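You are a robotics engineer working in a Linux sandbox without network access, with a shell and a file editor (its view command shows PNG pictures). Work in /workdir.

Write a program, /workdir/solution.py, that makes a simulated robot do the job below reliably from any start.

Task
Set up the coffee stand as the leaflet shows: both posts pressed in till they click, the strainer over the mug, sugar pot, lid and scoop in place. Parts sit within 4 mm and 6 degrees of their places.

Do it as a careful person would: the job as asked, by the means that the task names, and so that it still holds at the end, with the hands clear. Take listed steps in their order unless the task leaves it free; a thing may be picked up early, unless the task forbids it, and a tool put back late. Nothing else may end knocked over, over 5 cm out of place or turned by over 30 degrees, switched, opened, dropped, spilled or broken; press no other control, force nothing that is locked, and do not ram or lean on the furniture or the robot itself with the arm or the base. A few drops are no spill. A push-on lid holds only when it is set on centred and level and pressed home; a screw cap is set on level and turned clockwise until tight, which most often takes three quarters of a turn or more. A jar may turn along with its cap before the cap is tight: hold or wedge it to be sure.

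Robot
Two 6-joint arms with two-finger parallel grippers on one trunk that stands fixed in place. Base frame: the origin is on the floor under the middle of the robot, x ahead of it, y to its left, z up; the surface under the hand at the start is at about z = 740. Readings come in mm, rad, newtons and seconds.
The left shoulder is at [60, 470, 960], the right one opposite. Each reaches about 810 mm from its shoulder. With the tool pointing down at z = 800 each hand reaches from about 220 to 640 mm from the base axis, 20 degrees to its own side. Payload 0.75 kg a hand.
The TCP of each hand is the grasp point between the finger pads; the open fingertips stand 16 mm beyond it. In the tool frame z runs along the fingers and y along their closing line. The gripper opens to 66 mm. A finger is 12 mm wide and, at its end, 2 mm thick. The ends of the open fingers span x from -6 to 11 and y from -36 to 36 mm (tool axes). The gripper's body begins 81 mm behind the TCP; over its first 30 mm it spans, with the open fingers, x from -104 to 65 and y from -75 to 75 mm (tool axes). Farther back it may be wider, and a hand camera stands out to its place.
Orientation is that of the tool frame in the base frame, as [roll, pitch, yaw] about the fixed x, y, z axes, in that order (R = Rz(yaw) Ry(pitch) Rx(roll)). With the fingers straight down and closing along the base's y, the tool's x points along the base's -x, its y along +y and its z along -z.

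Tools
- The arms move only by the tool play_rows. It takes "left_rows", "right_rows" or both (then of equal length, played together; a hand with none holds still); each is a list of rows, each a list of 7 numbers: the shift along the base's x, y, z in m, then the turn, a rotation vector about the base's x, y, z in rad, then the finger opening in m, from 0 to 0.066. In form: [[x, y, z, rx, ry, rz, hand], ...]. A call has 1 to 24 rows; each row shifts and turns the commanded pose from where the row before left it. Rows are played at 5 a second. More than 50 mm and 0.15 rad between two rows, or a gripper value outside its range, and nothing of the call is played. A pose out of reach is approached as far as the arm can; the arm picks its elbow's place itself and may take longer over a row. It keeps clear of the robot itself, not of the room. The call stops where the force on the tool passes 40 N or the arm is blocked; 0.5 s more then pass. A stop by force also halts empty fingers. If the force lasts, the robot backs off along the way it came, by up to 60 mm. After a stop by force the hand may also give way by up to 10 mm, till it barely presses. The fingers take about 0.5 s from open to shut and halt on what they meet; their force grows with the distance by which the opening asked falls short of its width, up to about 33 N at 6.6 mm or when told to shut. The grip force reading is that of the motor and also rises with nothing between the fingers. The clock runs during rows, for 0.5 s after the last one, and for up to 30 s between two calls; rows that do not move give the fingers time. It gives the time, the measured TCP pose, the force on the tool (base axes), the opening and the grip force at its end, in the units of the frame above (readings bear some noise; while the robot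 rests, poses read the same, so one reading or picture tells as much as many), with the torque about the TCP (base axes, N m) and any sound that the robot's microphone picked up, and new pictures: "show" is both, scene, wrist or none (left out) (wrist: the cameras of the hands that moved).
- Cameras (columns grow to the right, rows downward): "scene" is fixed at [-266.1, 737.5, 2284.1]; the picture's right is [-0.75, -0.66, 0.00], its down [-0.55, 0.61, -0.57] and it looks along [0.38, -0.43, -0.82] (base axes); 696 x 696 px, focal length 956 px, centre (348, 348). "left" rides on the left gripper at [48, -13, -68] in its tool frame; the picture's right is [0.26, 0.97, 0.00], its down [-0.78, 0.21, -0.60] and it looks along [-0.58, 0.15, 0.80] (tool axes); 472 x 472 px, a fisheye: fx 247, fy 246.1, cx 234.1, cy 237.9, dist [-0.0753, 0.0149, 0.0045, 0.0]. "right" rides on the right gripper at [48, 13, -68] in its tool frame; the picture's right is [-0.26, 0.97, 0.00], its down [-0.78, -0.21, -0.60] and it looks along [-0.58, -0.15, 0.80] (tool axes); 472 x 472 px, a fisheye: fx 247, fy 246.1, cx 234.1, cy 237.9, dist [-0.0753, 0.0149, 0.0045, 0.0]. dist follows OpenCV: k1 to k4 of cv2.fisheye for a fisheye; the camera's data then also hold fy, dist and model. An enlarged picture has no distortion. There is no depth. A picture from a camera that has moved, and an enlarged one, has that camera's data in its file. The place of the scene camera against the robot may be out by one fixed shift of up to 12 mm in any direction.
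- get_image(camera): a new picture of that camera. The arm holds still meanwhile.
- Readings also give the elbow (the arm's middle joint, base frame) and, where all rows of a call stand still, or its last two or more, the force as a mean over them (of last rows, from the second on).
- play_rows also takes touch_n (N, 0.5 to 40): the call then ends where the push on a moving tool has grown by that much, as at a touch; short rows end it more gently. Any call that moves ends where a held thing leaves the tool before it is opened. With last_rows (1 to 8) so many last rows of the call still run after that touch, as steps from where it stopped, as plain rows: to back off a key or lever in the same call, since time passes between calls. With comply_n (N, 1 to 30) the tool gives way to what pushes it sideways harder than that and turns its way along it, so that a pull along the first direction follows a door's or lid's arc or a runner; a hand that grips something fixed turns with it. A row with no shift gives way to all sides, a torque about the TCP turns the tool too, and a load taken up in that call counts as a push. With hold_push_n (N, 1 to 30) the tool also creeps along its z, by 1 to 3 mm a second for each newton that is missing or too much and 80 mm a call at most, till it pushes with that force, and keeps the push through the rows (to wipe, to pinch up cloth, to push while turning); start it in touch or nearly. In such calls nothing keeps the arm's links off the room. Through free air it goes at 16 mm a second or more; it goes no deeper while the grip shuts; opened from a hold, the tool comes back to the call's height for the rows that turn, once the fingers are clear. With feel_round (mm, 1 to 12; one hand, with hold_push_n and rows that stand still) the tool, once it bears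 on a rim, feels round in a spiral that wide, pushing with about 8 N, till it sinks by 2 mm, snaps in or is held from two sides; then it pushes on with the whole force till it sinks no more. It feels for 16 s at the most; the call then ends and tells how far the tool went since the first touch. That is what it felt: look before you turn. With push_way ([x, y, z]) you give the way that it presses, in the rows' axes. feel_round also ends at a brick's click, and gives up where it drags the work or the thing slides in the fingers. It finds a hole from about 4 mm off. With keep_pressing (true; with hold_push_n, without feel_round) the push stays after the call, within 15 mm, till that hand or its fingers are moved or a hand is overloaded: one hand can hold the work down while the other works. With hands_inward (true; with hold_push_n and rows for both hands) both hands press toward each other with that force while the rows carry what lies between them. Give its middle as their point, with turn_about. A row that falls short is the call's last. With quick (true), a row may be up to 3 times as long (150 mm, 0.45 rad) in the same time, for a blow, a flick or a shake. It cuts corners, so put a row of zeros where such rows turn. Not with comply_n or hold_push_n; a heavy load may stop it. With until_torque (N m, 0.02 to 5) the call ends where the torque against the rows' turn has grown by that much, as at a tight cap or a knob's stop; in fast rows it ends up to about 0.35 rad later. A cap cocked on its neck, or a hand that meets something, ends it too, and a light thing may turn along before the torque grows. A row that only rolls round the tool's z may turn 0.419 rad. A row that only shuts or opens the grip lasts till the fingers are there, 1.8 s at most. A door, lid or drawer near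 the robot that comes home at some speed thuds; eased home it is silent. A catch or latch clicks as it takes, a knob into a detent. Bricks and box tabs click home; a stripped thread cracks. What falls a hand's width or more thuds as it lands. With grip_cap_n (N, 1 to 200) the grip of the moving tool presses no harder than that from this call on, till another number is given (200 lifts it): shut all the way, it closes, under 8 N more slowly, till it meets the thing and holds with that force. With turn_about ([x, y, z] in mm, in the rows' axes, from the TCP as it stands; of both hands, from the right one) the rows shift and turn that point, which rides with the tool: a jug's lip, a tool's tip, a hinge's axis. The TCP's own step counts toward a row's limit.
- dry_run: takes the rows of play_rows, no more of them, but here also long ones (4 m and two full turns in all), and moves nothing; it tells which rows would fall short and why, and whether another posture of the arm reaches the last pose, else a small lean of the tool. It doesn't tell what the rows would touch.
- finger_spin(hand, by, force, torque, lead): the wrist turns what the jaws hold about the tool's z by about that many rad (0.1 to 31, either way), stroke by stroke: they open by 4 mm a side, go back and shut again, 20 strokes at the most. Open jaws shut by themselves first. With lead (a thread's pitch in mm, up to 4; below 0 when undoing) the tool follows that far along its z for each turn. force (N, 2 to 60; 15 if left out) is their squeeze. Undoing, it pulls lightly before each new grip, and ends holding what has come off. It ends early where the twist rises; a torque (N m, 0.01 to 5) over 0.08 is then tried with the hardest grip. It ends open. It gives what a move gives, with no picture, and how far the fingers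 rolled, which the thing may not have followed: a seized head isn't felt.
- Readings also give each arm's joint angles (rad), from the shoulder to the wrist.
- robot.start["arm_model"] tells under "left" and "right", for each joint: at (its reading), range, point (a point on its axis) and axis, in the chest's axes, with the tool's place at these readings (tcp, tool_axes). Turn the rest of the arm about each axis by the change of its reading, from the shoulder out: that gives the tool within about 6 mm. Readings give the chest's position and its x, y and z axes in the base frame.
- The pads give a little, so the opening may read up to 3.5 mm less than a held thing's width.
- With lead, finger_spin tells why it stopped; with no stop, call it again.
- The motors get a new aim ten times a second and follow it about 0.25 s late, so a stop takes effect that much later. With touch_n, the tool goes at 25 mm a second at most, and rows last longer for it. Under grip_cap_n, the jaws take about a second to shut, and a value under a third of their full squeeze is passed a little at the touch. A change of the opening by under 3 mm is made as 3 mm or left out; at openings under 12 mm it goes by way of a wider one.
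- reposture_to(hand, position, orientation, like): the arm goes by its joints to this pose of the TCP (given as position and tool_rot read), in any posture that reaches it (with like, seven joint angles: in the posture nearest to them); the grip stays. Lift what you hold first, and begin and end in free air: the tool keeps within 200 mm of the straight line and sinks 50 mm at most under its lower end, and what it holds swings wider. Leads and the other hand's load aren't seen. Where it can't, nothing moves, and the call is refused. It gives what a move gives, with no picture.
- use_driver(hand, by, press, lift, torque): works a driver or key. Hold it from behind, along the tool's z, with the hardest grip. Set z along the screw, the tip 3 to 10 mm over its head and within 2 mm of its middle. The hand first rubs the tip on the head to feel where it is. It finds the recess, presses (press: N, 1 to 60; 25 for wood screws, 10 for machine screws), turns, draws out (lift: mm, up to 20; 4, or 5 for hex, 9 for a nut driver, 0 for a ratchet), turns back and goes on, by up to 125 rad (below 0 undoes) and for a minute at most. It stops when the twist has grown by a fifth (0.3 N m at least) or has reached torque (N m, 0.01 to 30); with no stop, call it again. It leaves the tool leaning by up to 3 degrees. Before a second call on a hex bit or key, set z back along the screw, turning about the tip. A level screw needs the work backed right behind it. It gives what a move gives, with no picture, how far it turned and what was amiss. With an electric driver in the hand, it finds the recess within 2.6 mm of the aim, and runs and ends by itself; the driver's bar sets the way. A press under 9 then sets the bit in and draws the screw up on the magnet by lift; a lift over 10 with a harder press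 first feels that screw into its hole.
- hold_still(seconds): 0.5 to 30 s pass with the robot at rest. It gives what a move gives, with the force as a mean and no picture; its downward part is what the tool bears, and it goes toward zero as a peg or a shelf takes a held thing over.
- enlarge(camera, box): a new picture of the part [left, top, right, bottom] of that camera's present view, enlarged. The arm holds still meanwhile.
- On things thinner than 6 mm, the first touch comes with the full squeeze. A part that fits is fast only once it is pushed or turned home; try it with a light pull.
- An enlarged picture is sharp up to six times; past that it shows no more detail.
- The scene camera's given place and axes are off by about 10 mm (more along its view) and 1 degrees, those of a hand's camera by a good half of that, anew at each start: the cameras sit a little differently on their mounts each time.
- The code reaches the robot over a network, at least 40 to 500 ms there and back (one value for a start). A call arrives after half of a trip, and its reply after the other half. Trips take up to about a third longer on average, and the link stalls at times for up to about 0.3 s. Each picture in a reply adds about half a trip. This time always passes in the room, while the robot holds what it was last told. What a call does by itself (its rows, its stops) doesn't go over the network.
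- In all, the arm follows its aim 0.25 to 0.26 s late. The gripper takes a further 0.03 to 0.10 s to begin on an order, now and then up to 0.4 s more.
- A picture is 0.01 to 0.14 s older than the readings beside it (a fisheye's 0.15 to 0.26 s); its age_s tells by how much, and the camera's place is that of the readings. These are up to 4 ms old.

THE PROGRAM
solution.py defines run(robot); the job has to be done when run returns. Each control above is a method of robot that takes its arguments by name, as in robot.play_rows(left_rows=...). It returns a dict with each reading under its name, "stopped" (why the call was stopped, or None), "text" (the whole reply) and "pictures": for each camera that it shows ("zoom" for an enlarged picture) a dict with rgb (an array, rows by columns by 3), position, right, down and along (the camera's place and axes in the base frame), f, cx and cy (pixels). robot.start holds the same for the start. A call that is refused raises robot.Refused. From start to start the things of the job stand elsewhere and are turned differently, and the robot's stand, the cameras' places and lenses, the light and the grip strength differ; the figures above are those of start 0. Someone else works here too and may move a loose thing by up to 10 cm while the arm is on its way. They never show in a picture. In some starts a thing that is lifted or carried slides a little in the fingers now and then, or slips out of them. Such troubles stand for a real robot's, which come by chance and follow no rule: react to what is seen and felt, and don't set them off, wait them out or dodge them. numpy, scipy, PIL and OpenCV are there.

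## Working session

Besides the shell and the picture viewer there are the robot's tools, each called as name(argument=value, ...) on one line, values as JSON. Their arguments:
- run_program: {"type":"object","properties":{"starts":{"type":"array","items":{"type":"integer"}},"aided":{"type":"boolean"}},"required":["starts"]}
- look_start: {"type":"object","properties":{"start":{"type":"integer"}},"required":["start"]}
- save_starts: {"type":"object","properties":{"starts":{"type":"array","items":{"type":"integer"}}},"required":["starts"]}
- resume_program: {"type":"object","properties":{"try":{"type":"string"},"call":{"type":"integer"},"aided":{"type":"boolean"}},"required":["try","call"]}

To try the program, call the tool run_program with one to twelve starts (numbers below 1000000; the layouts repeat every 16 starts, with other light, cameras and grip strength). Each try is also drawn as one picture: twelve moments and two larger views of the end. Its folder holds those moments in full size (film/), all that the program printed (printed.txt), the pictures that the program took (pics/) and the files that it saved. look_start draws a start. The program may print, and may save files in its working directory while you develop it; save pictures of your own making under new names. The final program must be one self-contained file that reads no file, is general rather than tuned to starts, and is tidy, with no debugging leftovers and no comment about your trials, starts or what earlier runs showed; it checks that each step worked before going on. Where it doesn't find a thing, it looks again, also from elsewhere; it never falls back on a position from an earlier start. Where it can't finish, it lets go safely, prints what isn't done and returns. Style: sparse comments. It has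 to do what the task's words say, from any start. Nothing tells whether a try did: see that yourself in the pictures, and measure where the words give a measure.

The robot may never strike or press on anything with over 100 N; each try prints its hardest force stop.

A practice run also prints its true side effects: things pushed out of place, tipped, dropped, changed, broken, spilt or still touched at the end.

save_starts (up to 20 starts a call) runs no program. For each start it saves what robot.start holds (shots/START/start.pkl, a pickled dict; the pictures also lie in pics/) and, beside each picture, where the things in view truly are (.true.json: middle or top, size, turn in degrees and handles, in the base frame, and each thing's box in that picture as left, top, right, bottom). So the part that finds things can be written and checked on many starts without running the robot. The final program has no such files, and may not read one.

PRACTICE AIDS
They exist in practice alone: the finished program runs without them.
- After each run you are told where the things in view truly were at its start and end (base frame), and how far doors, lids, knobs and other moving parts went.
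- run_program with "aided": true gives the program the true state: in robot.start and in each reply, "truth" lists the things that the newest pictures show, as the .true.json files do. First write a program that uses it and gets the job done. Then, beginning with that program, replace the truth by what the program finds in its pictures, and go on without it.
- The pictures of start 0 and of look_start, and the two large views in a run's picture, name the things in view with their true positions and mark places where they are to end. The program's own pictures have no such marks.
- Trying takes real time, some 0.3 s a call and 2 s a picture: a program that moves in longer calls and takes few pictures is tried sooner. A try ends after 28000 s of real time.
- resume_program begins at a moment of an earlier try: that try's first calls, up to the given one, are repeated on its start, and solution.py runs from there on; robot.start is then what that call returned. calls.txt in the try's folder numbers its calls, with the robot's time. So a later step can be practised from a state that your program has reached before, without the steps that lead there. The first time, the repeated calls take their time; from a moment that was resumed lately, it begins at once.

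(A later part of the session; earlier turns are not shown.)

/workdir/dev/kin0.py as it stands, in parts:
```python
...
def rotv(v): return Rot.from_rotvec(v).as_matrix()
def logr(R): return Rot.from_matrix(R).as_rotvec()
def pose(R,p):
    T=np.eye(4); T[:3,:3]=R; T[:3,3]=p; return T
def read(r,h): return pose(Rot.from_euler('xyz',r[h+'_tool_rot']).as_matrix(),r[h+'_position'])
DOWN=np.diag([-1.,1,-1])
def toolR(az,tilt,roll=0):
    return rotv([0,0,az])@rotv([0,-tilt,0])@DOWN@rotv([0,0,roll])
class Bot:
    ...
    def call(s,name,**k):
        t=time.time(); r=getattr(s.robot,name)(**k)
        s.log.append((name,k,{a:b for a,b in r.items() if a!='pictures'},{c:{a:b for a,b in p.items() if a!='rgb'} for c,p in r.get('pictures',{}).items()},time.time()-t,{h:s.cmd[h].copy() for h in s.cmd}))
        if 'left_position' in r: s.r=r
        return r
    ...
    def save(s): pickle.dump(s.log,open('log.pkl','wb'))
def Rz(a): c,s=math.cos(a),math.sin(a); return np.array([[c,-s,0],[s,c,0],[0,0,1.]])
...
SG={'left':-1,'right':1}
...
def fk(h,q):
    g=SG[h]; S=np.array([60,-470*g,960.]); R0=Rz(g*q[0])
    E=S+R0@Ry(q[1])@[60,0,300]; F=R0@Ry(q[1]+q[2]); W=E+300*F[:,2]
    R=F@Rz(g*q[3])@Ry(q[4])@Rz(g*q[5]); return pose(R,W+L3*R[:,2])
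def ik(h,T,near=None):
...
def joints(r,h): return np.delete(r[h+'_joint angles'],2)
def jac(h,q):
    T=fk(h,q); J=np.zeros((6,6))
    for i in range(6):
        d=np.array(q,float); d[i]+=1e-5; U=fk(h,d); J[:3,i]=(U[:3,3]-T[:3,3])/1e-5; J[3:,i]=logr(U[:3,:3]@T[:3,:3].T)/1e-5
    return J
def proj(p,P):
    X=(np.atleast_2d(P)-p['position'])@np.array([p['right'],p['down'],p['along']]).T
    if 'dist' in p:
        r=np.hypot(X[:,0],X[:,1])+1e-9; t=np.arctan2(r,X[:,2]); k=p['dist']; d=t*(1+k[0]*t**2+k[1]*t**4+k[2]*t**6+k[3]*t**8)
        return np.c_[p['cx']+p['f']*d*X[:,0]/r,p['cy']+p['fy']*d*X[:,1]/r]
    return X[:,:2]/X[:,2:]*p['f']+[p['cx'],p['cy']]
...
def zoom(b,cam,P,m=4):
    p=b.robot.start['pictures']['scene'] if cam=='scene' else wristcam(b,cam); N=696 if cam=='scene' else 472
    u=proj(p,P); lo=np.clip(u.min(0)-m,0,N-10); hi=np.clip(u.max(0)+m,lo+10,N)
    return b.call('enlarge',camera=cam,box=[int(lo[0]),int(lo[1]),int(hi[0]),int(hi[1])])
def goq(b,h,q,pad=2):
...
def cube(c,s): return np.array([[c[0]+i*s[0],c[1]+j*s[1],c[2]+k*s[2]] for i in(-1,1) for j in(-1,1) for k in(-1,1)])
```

```bash
cd /workdir; cat > dev/mont.py <<'E'
import sys,cv2,numpy as np
def mont(fs,out,cols=3,size=None,labels=None):
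    ims=[cv2.imread(f) if isinstance(f,str) else f for f in fs]
    size=size or max(i.shape[0] for i in ims); rows=(len(ims)+cols-1)//cols
    c=np.zeros((rows*size,cols*size,3),np.uint8)
    for k,i in enumerate(ims):
        s=size/max(i.shape[:2]); i=cv2.resize(i,None,fx=s,fy=s,interpolation=cv2.INTER_AREA if s<1 else cv2.INTER_CUBIC)[:size,:size].copy()
        lab=labels[k] if labels else (fs[k].split('/')[-1][:-4] if isinstance(fs[k],str) else str(k))
        cv2.putText(i,lab,(4,16),0,.5,(0,255,255),1)
        c[k//cols*size:k//cols*size+i.shape[0],k%cols*size:k%cols*size+i.shape[1]]=i
    cv2.imwrite(out,c)
if __name__=='__main__': mont(sys.argv[3:],'/tmp/a.png',int(sys.argv[1]),int(sys.argv[2]))
E
head -14 runs/004_start9/printed.txt | cut -c1-200; ls runs/004_start9/pics/*.png | wc -l;  python3 dev/mont.py 4 400 $(ls runs/004_start9/pics/*zoom.png | head -16)
python3 - <<'E'
import pickle
L=pickle.load(open('/workdir/runs/004_start9/log.pkl','rb'))
for i in range(91,96): print(i,L[i][0],[l for l in L[i][2]['text'].split('\n') if not l.startswith(('left_','right_','chest'))][:5])
E
```

```text
[{'name': 'stand base', 'centre': [488.0, -18.0, 752.0], 'size': [236.0, 112.0, 24.0], 'yaw': -13.0, 'tilt': 0, 'foot_top_z': [740.0, 764.0]}, {'name': 'coffee scoop', 'centre': [484.0, 97.0, 746.0], 
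4 scene ('stand base', -1)
5 scene ('coffee scoop', 5)
6 scene ('enamel mug', -15)
7 scene ('sugar pot', -21)
8 scene ('sugar pot lid', -16)
9 scene ('ring yoke', 14)
10 scene ('flannel strainer', -14)
11 scene ('turned post', 16)
12 scene ('turned post', 13)
13 scene ('strainer beaker', -13)
14 scene ('yoke rest', 10)
16 left op 66.0
18 left op 40.1
55
91 play_rows ['clock: 191.3', "right joints allow a turn about the tool's z of: [0.698, -5.411]"]
92 play_rows ['clock: 193.5', "right joints allow a turn about the tool's z of: [0.349, -5.76]"]
93 enlarge ['1.45 times; it has an f, cx and cy of its own']
94 play_rows ['clock: 199.7', "right joints allow a turn about the tool's z of: [3.491, -2.443]"]
95 play_rows ['clock: 202.7', 'right hand out of reach, approached as far as the arm can: row 11 (row 11: the arm is stretched; short by 3.0 mm and 0.14 rad)', "right joints allow a turn about the tool's z of: [4.887, -1.222]"]
```

View /tmp/a.png

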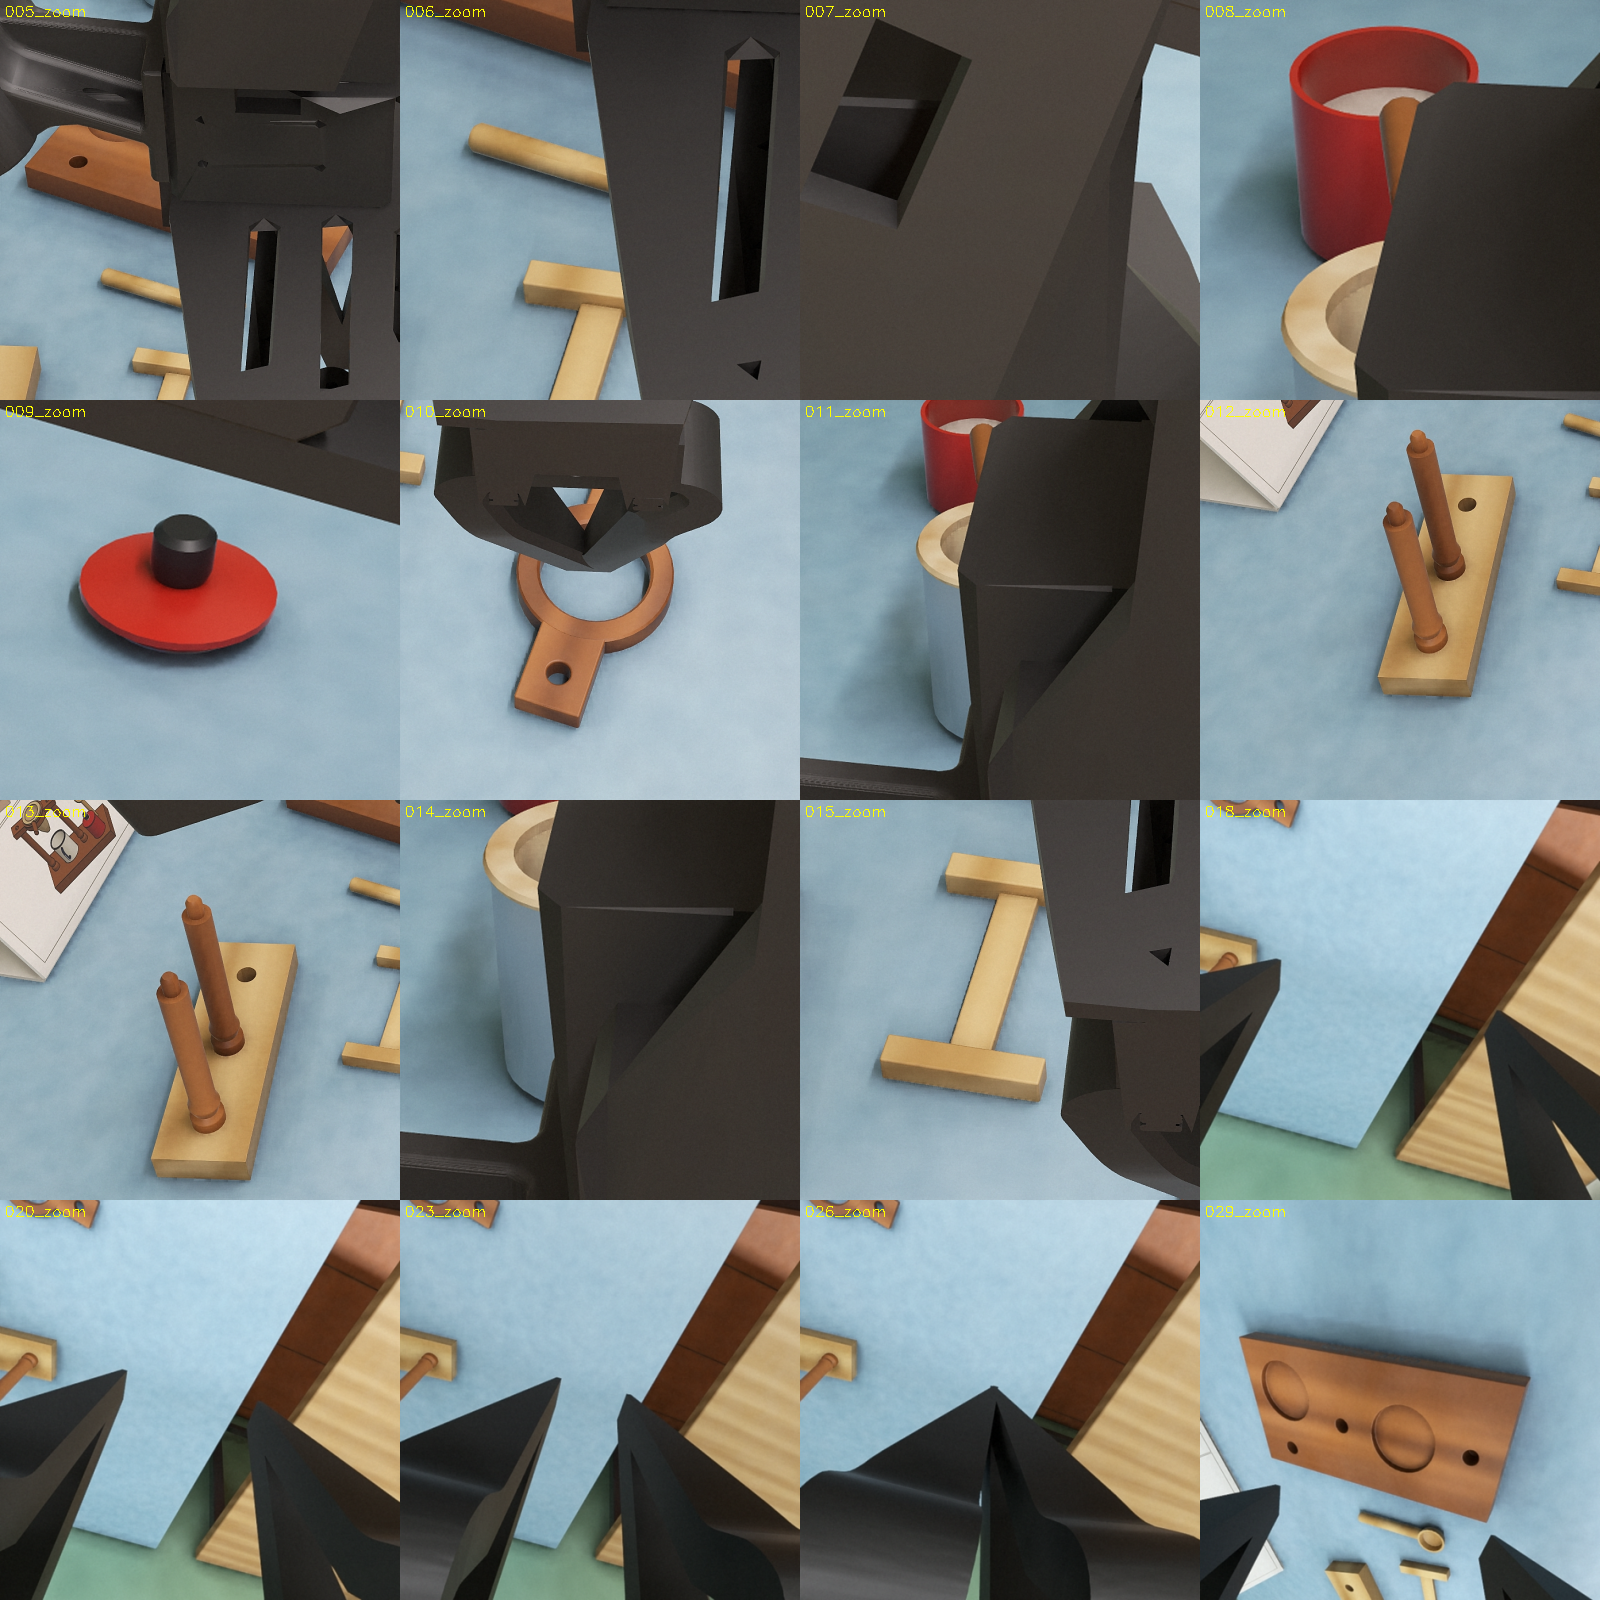

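```bash
cd /workdir; cat > /tmp/a.py <<'E'
exec(open('dev/kin0.py').read())
from scipy.optimize import least_squares
np.set_printoptions(suppress=True,linewidth=200,precision=1)
for s in (9,15,4):
  L=pickle.load(open(f'runs/004_start{s}/log.pkl','rb')); st=pickle.load(open(f'shots/{s}/start.pkl','rb'))
  for h in SG:
    D=[];prev=None
    for i,(n,k,r,p,t,c) in enumerate(L):
        if s==9 and i>94: break
        if n=='enlarge' and k['camera']==h:
            r=L[i-1][2]; q=joints(r,h)
            if prev is not None and np.abs(q-prev).max()>.1: D.append((c[h],q,np.sign(q-prev)*(np.abs(q-prev)>.04),read(r,h)))
            prev=q
    def res(x):
        o=[]
        for C,q,sg,M in D:
            C=C.copy(); C[:3,3]+=x[:3]; C[:3,:3]=C[:3,:3]@rotv(x[3:6]/1000)
            J=jac(h,q); e=np.linalg.solve(J,np.r_[C[:3,3]-M[:3,3],logr(C[:3,:3]@M[:3,:3].T)])*1000
            o.append(e-x[6:12]*sg-np.r_[0,x[12:14],0,x[14],0])
        return np.concatenate(o)
    f=least_squares(res,np.zeros(15),loss='soft_l1',f_scale=3)
    print(s,h,'dp',f.x[:3],'dR',f.x[3:6],'read-DOWN',logr(DOWN.T@read(st,h)[:3,:3])*1000,'fric',f.x[6:12],'sag',f.x[12:],'rms',res(f.x).reshape(-1,6).std(0))
E
python3 /tmp/a.py
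```

```text
9 left dp [-0.6  0.7  8.2] dR [10.4 -5.   0.9] read-DOWN [-10.6   7.    1.6] fric [ 2.5 17.2  7.6  3.6  4.8  2.4] sag [-20.1  -9.3  -1.9] rms [1.2 7.5 2.7 3.5 2.9 3.3]
9 right dp [-0.2  0.1  8.7] dR [ -3.7 -10.5  -2. ] read-DOWN [ 1.6  9.  -1.6] fric [ 2.5 19.5  8.9  6.1  5.2  4.7] sag [-26.3  -7.4   3.4] rms [1.3 5.4 1.3 3.1 1.8 4.9]
15 left dp [-1.2 -0.2 10.3] dR [ 8.9 -6.6  3.1] read-DOWN [-12.6   7.    1.6] fric [ 2.6 17.7  5.2  5.5  1.6  2. ] sag [-24.4  -1.3  -4. ] rms [2.  7.5 4.9 4.1 2.8 3.4]
15 right dp [ 0.3 -0.5  8. ] dR [-4.5 -4.4 -0.5] read-DOWN [ 7.6  9.  -0.4] fric [ 3.2 19.1  6.4  3.5  0.3  1.1] sag [-25.9  -3.5   1. ] rms [ 1.5  9.  10.8  4.2  5.9  3.7]
4 left dp [ 1.1 -0.9 10.1] dR [10.1 -1.6  1.4] read-DOWN [-8.6 10.   1.6] fric [ 2.2 18.7  9.2  3.8  3.2  3.4] sag [-20.2 -14.    3.4] rms [ 2.1 10.5  6.6  4.4  5.2  4.1]
4 right dp [-0.5  0.1  7.3] dR [-8.6 -4.5 -0.6] read-DOWN [ 8.6  5.  -0.6] fric [ 1.2 19.7 10.1  2.8  4.   2.7] sag [-23.   -8.4   0.2] rms [1.5 6.4 6.9 3.8 5.  4. ]
```

```bash
cd /workdir; python3 dev/mont.py 4 400 $(ls runs/004_start15/pics/*zoom.png | head -8) $(ls runs/004_start4/pics/*zoom.png | head -8)
```

```text
(no output)
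```

View /tmp/a.png

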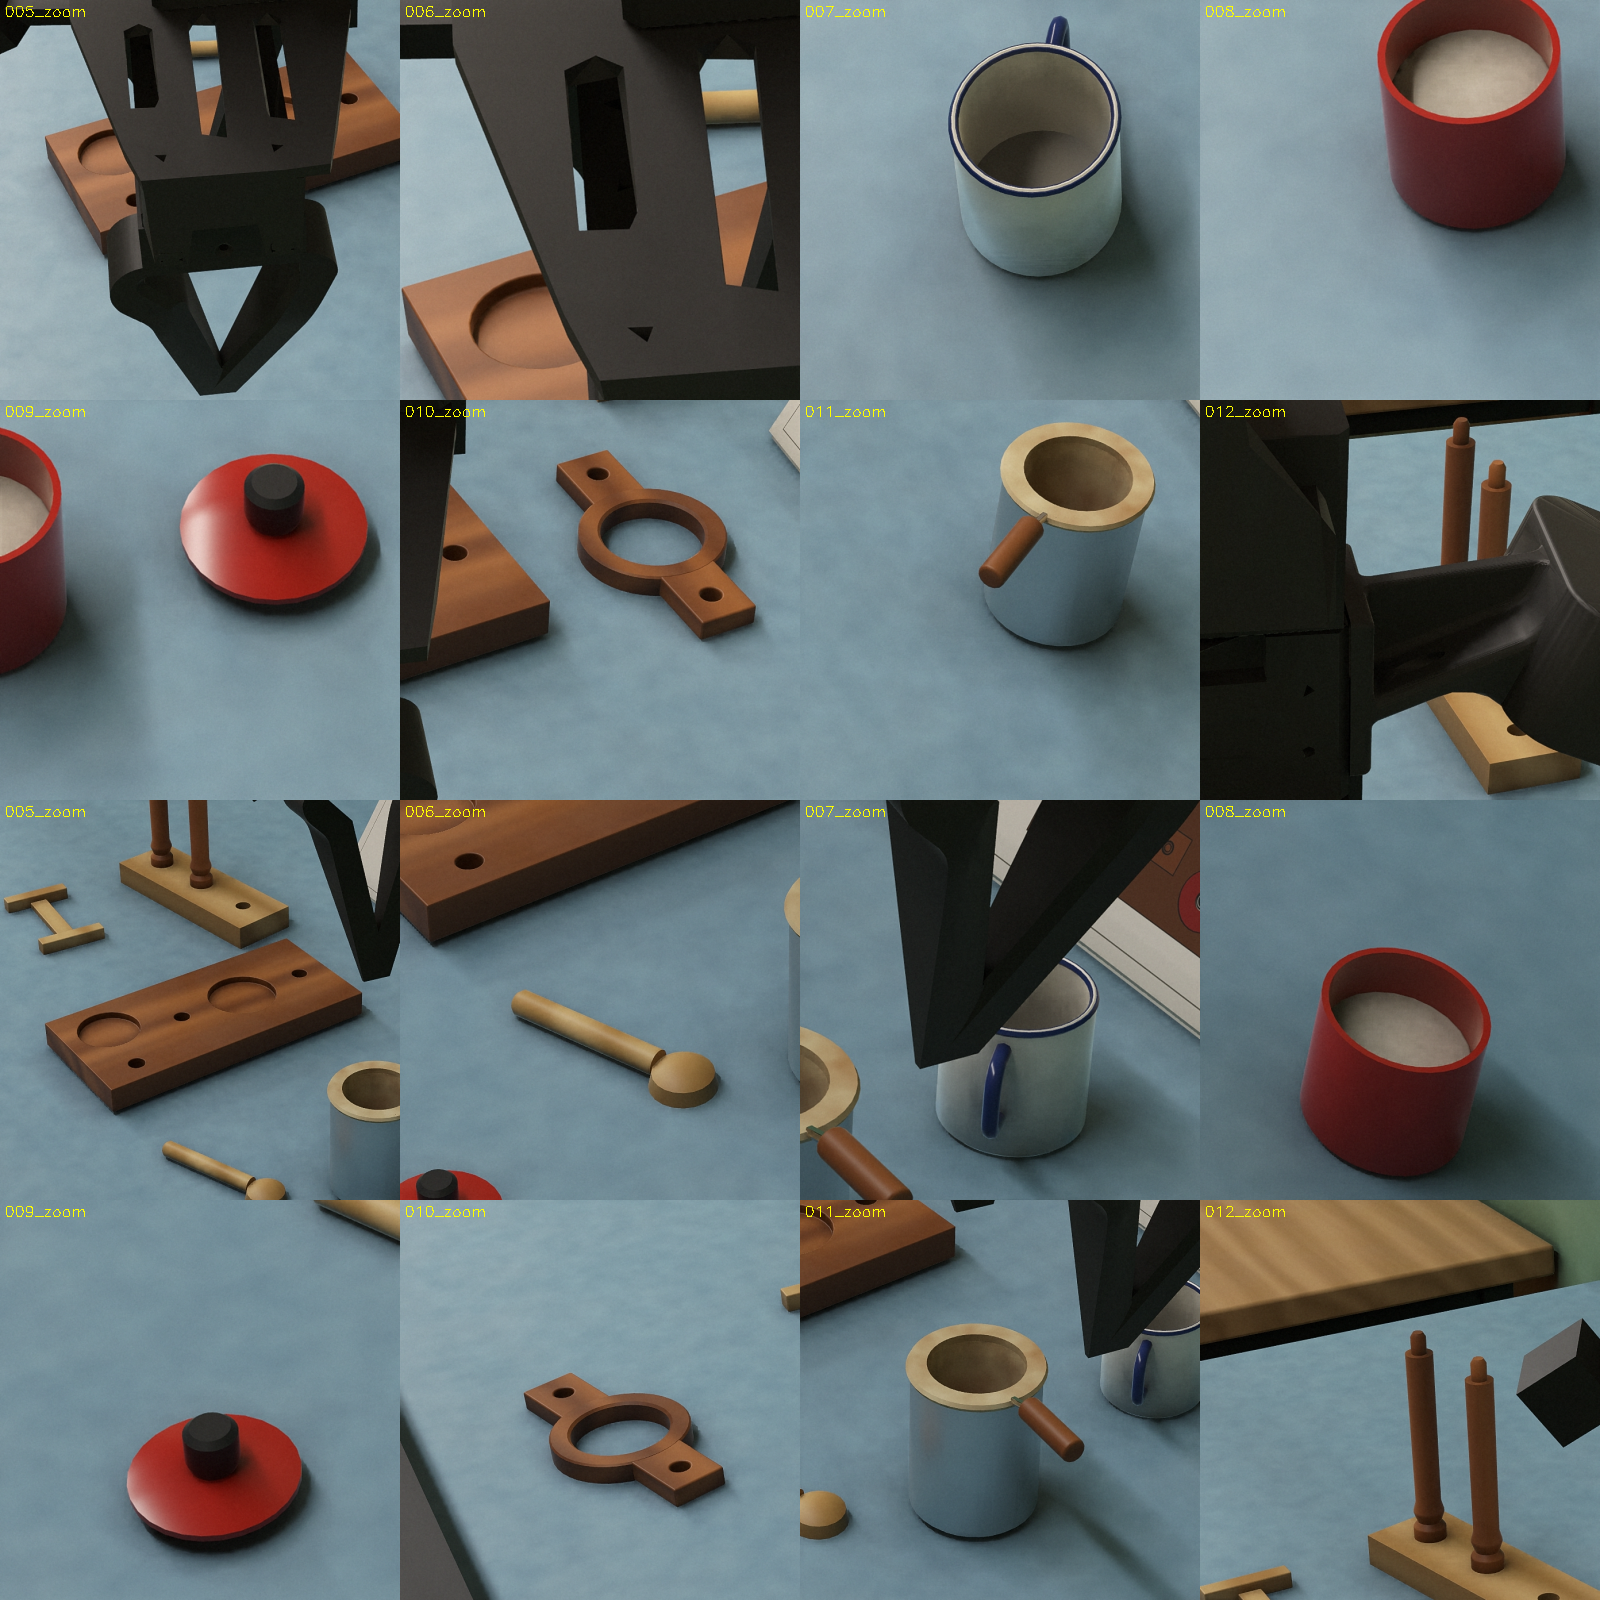

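```bash
cd /workdir; cat > dev/rect.py <<'E'
exec(open('/workdir/dev/kin0.py').read())
import cv2,json,glob,sys
sys.path.insert(0,'/workdir/dev')
from mont import mont
def loadpic(f):
    p=json.load(open(f[:-4]+'.json')); p={k:(np.array(v) if isinstance(v,list) else v) for k,v in p.items()}; p['rgb']=cv2.imread(f)[:,:,::-1]; return p
E
cat > /tmp/a.py <<'E'
exec(open('dev/rect.py').read())
fs=sorted(glob.glob('runs/004_start9/pics/*zoom.png'))[15:31]
ims=[]
for f in fs[:12]:
    p=loadpic(f); im=p['rgb'][:,:,::-1].copy()
    B=np.array([[-118,-56,12],[118,-56,12],[118,56,12],[-118,56,12]])@Rz(np.radians(-13)).T+[488,-18,752]
    cv2.polylines(im,[proj(p,B).astype(np.int32)],True,(0,255,0)); ims.append(im)
mont(ims,'/tmp/a.png',4,360)
E
python3 /tmp/a.py
```

```text
(no output)
```

View /tmp/a.png

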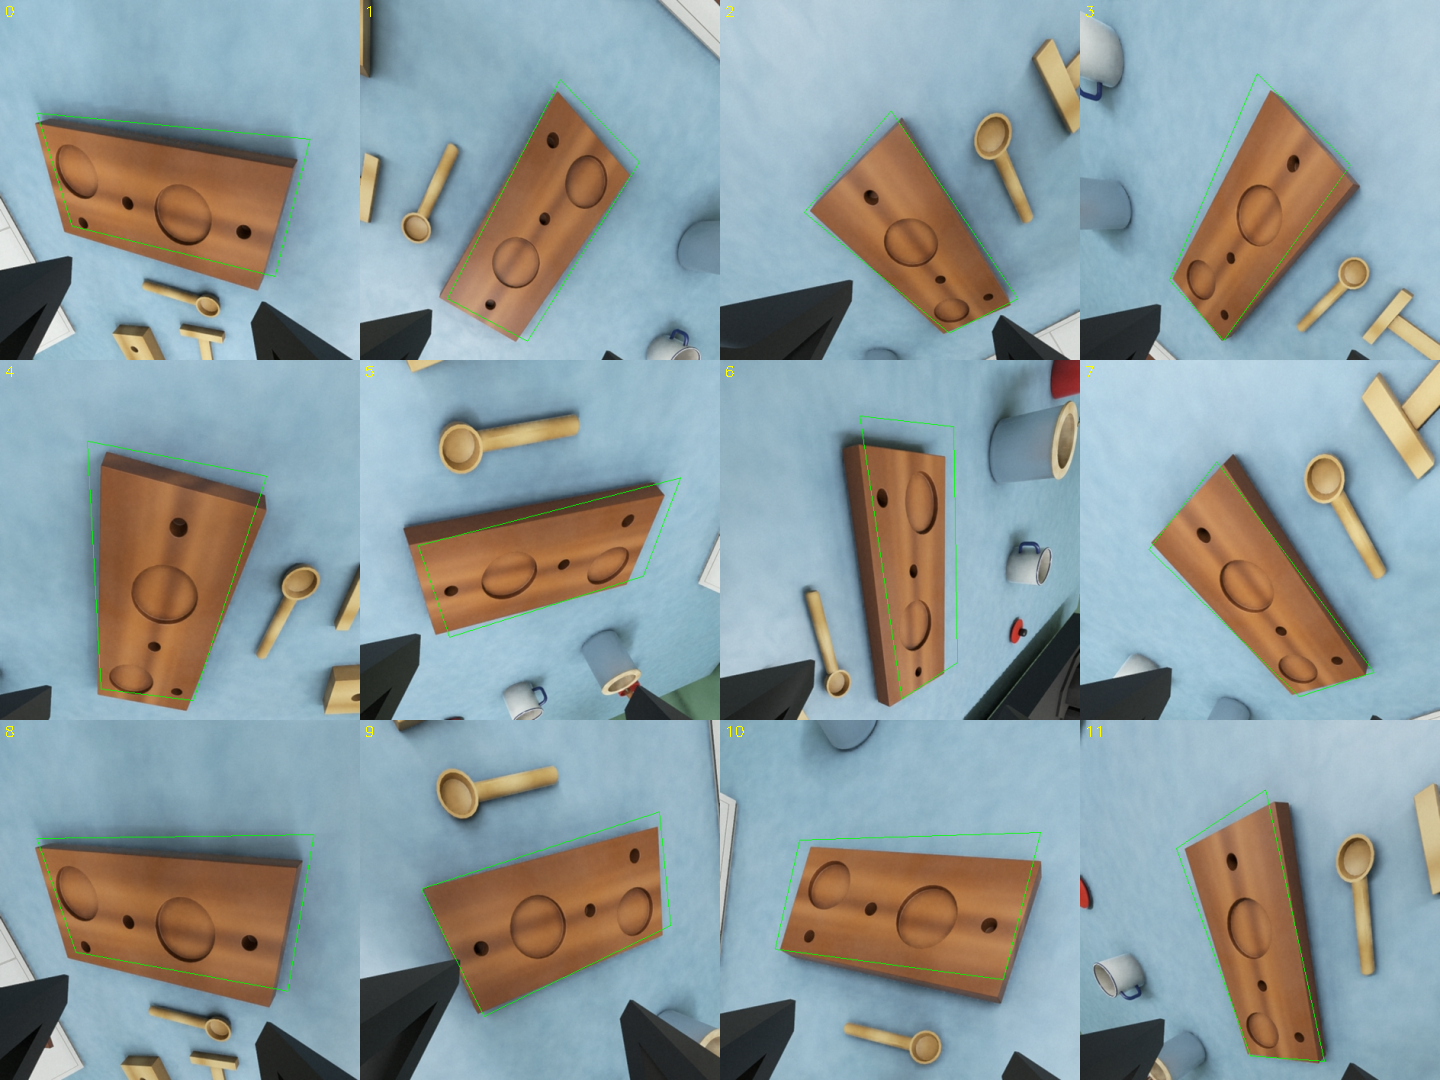

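```bash
cd /workdir; cat > dev/e3.py <<'E'
def run(robot):
    b=Bot(robot)
    th={}
    def note(r):
        for x in r.get('truth',[]): th[(x['name'],round(x['centre'][1]/20))]=x
    note(robot.start)
    park={h:np.array([-.1,-.3,1.6,0,1.84,0]) for h in SG}
    for h in SG:
        T=fk(h,park[h]); q=park[h]
        r=b.call('reposture_to',hand=h,position=list(T[:3,3]),orientation=list(Rot.from_matrix(T[:3,:3]).as_euler('xyz')),like=[q[0],q[1],0,*q[2:]])
        b.cmd[h]=T; print(h,r['clock'],np.round((q-joints(r,h))*1000),[l for l in r['text'].split('\n') if not l.startswith(('left_','right_','chest'))])
    note(b.call('get_image',camera='scene'))
    rng=np.random.default_rng(0); meta=[]
    for h in SG:
        S=np.array([60,-470*SG[h],960])
        for k,x in sorted(th.items(),key=lambda a:a[0][1]):
            c=np.array(x['centre'])
            if (c[1]>0)!=(h=='left') or k[0] in('stand base','strainer beaker') or 'leaflet' in k[0] or abs(c[1])>600: continue
            s=max(x['size'])/2*.75+16
            B=cube([0,0,0],[40,40,s+10] if 'post' in k[0] else [s,s,25 if 'strainer' not in k[0] else 50])+c
            for n in range(5):
              for it in range(500):
                az=math.atan2(c[1]-S[1],c[0]-S[0])
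                R=toolR(az+rng.uniform(-1.5,1.5),[.1,.5,.8,1.,1.15][n]+it*.001,rng.uniform(-.6,.6))
                T=pose(R,c-R[:,2]*rng.uniform(130,300)+R[:,0]*20); q=ik(h,T)
                if q is None or T[2,3]<(935 if h=='left' else 870) or T[0,3]>620 or abs(q[5])>2.9 or abs(q[3])>2 or not .3<q[4]<2.1 or q[1]>1.15 or q[2]<.5 or q[2]>2.5: continue
                goq(b,h,q,pad=5); zoom(b,h,B,4); meta.append((len(b.log),h,x)); break
        goq(b,h,park[h])
    b.save(); pickle.dump(meta,open('meta.pkl','wb'))
E
cat dev/kin0.py dev/e3.py > solution.py
```

```text
(no output)
```

run_program(starts=[9,4], aided=true)

```text
start 9: the program ran to its end; ended at 204 s after 85 calls; force stops 0; side effects: coador beaker tipped; picture: runs/005_start9/film.png
truly, at the start (base frame, mm): stand base middle [488.0, -18.0, 752.0], turned -13.0 degrees; coffee scoop middle [484.0, 97.0, 746.0], turned 79.0 degrees; enamel mug middle [421.0, -295.0, 768.0], turned 114.0 degrees; sugar pot middle [625.0, -423.0, 763.0], turned -148.0 degrees; sugar pot lid middle [276.0, -313.0, 753.0], turned 18.0 degrees; ring yoke middle [336.0, 290.0, 746.0], turned 82.0 degrees; flannel strainer middle [576.0, -278.0, 796.0], turned 19.0 degrees; turned post middle [562.0, 321.0, 827.0], turned -82.0 degrees; turned post middle [570.0, 262.0, 827.0], turned -82.0 degrees; strainer beaker middle [569.0, -255.0, 780.0], turned -51.0 degrees; yoke rest middle [465.0, 200.0, 746.0], turned -90.0 degrees
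truly, at the end (base frame, mm): stand base middle [488.0, -18.0, 752.0], turned -13.0 degrees; coffee scoop middle [484.0, 97.0, 746.0], turned 79.0 degrees; enamel mug middle [421.0, -295.0, 768.0], turned 114.0 degrees; sugar pot middle [625.0, -423.0, 763.0], turned -148.0 degrees; sugar pot lid middle [276.0, -313.0, 753.0], turned 18.0 degrees; ring yoke middle [336.0, 290.0, 746.0], turned 82.0 degrees; flannel strainer middle [580.0, -377.0, 753.0], turned 74.0 degrees; turned post middle [562.0, 321.0, 827.0], turned -82.0 degrees; turned post middle [570.0, 262.0, 827.0], turned -82.0 degrees
left 2.2 [ -7. -28.   5.   2.   0.   0.] ['clock: 2.2']
right 3.7 [ -6. -31.   5.   0.   0.   0.] ['clock: 3.7']

start 4: the program ran to its end; ended at 190 s after 85 calls; force stops 0; side effects: none; picture: runs/005_start4/film.png
truly, at the start (base frame, mm): stand base middle [506.0, 64.0, 752.0], turned -175.0 degrees; coffee scoop middle [431.0, -111.0, 746.0], turned 26.0 degrees; enamel mug middle [645.0, -148.0, 768.0], turned -49.0 degrees; sugar pot middle [587.0, -466.0, 763.0], turned 61.0 degrees; sugar pot lid middle [324.0, -172.0, 753.0], turned 45.0 degrees; ring yoke middle [300.0, 238.0, 746.0], turned 107.0 degrees; flannel strainer middle [520.0, -195.0, 796.0], turned -1.0 degrees; turned post middle [588.0, 322.0, 827.0], turned -77.0 degrees; turned post middle [602.0, 263.0, 827.0], turned -77.0 degrees; yoke rest middle [465.0, 300.0, 746.0], turned -90.0 degrees; peg block middle [602.0, 263.0, 751.0], turned -77.0 degrees; strainer beaker middle [521.0, -171.0, 780.0], turned -71.0 degrees
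truly, at the end (base frame, mm): stand base middle [506.0, 64.0, 752.0], turned -175.0 degrees; coffee scoop middle [431.0, -111.0, 746.0], turned 26.0 degrees; enamel mug middle [645.0, -148.0, 768.0], turned -49.0 degrees; sugar pot middle [587.0, -466.0, 763.0], turned 61.0 degrees; sugar pot lid middle [324.0, -172.0, 753.0], turned 45.0 degrees; ring yoke middle [300.0, 238.0, 746.0], turned 107.0 degrees; flannel strainer middle [520.0, -195.0, 796.0], turned -1.0 degrees; turned post middle [588.0, 322.0, 827.0], turned -77.0 degrees; turned post middle [602.0, 263.0, 827.0], turned -77.0 degrees
left 2.0 [ -6. -28.   5.   2.   2.  -3.] ['clock: 2.0']
right 4.2 [ -6. -29.   7.   0.   4.  -3.] ['clock: 4.2']
```

```bash
cd /workdir; python3 dev/mont.py 8 200 $(ls runs/005_start9/pics/*zoom.png)
```

```text
(no output)
```

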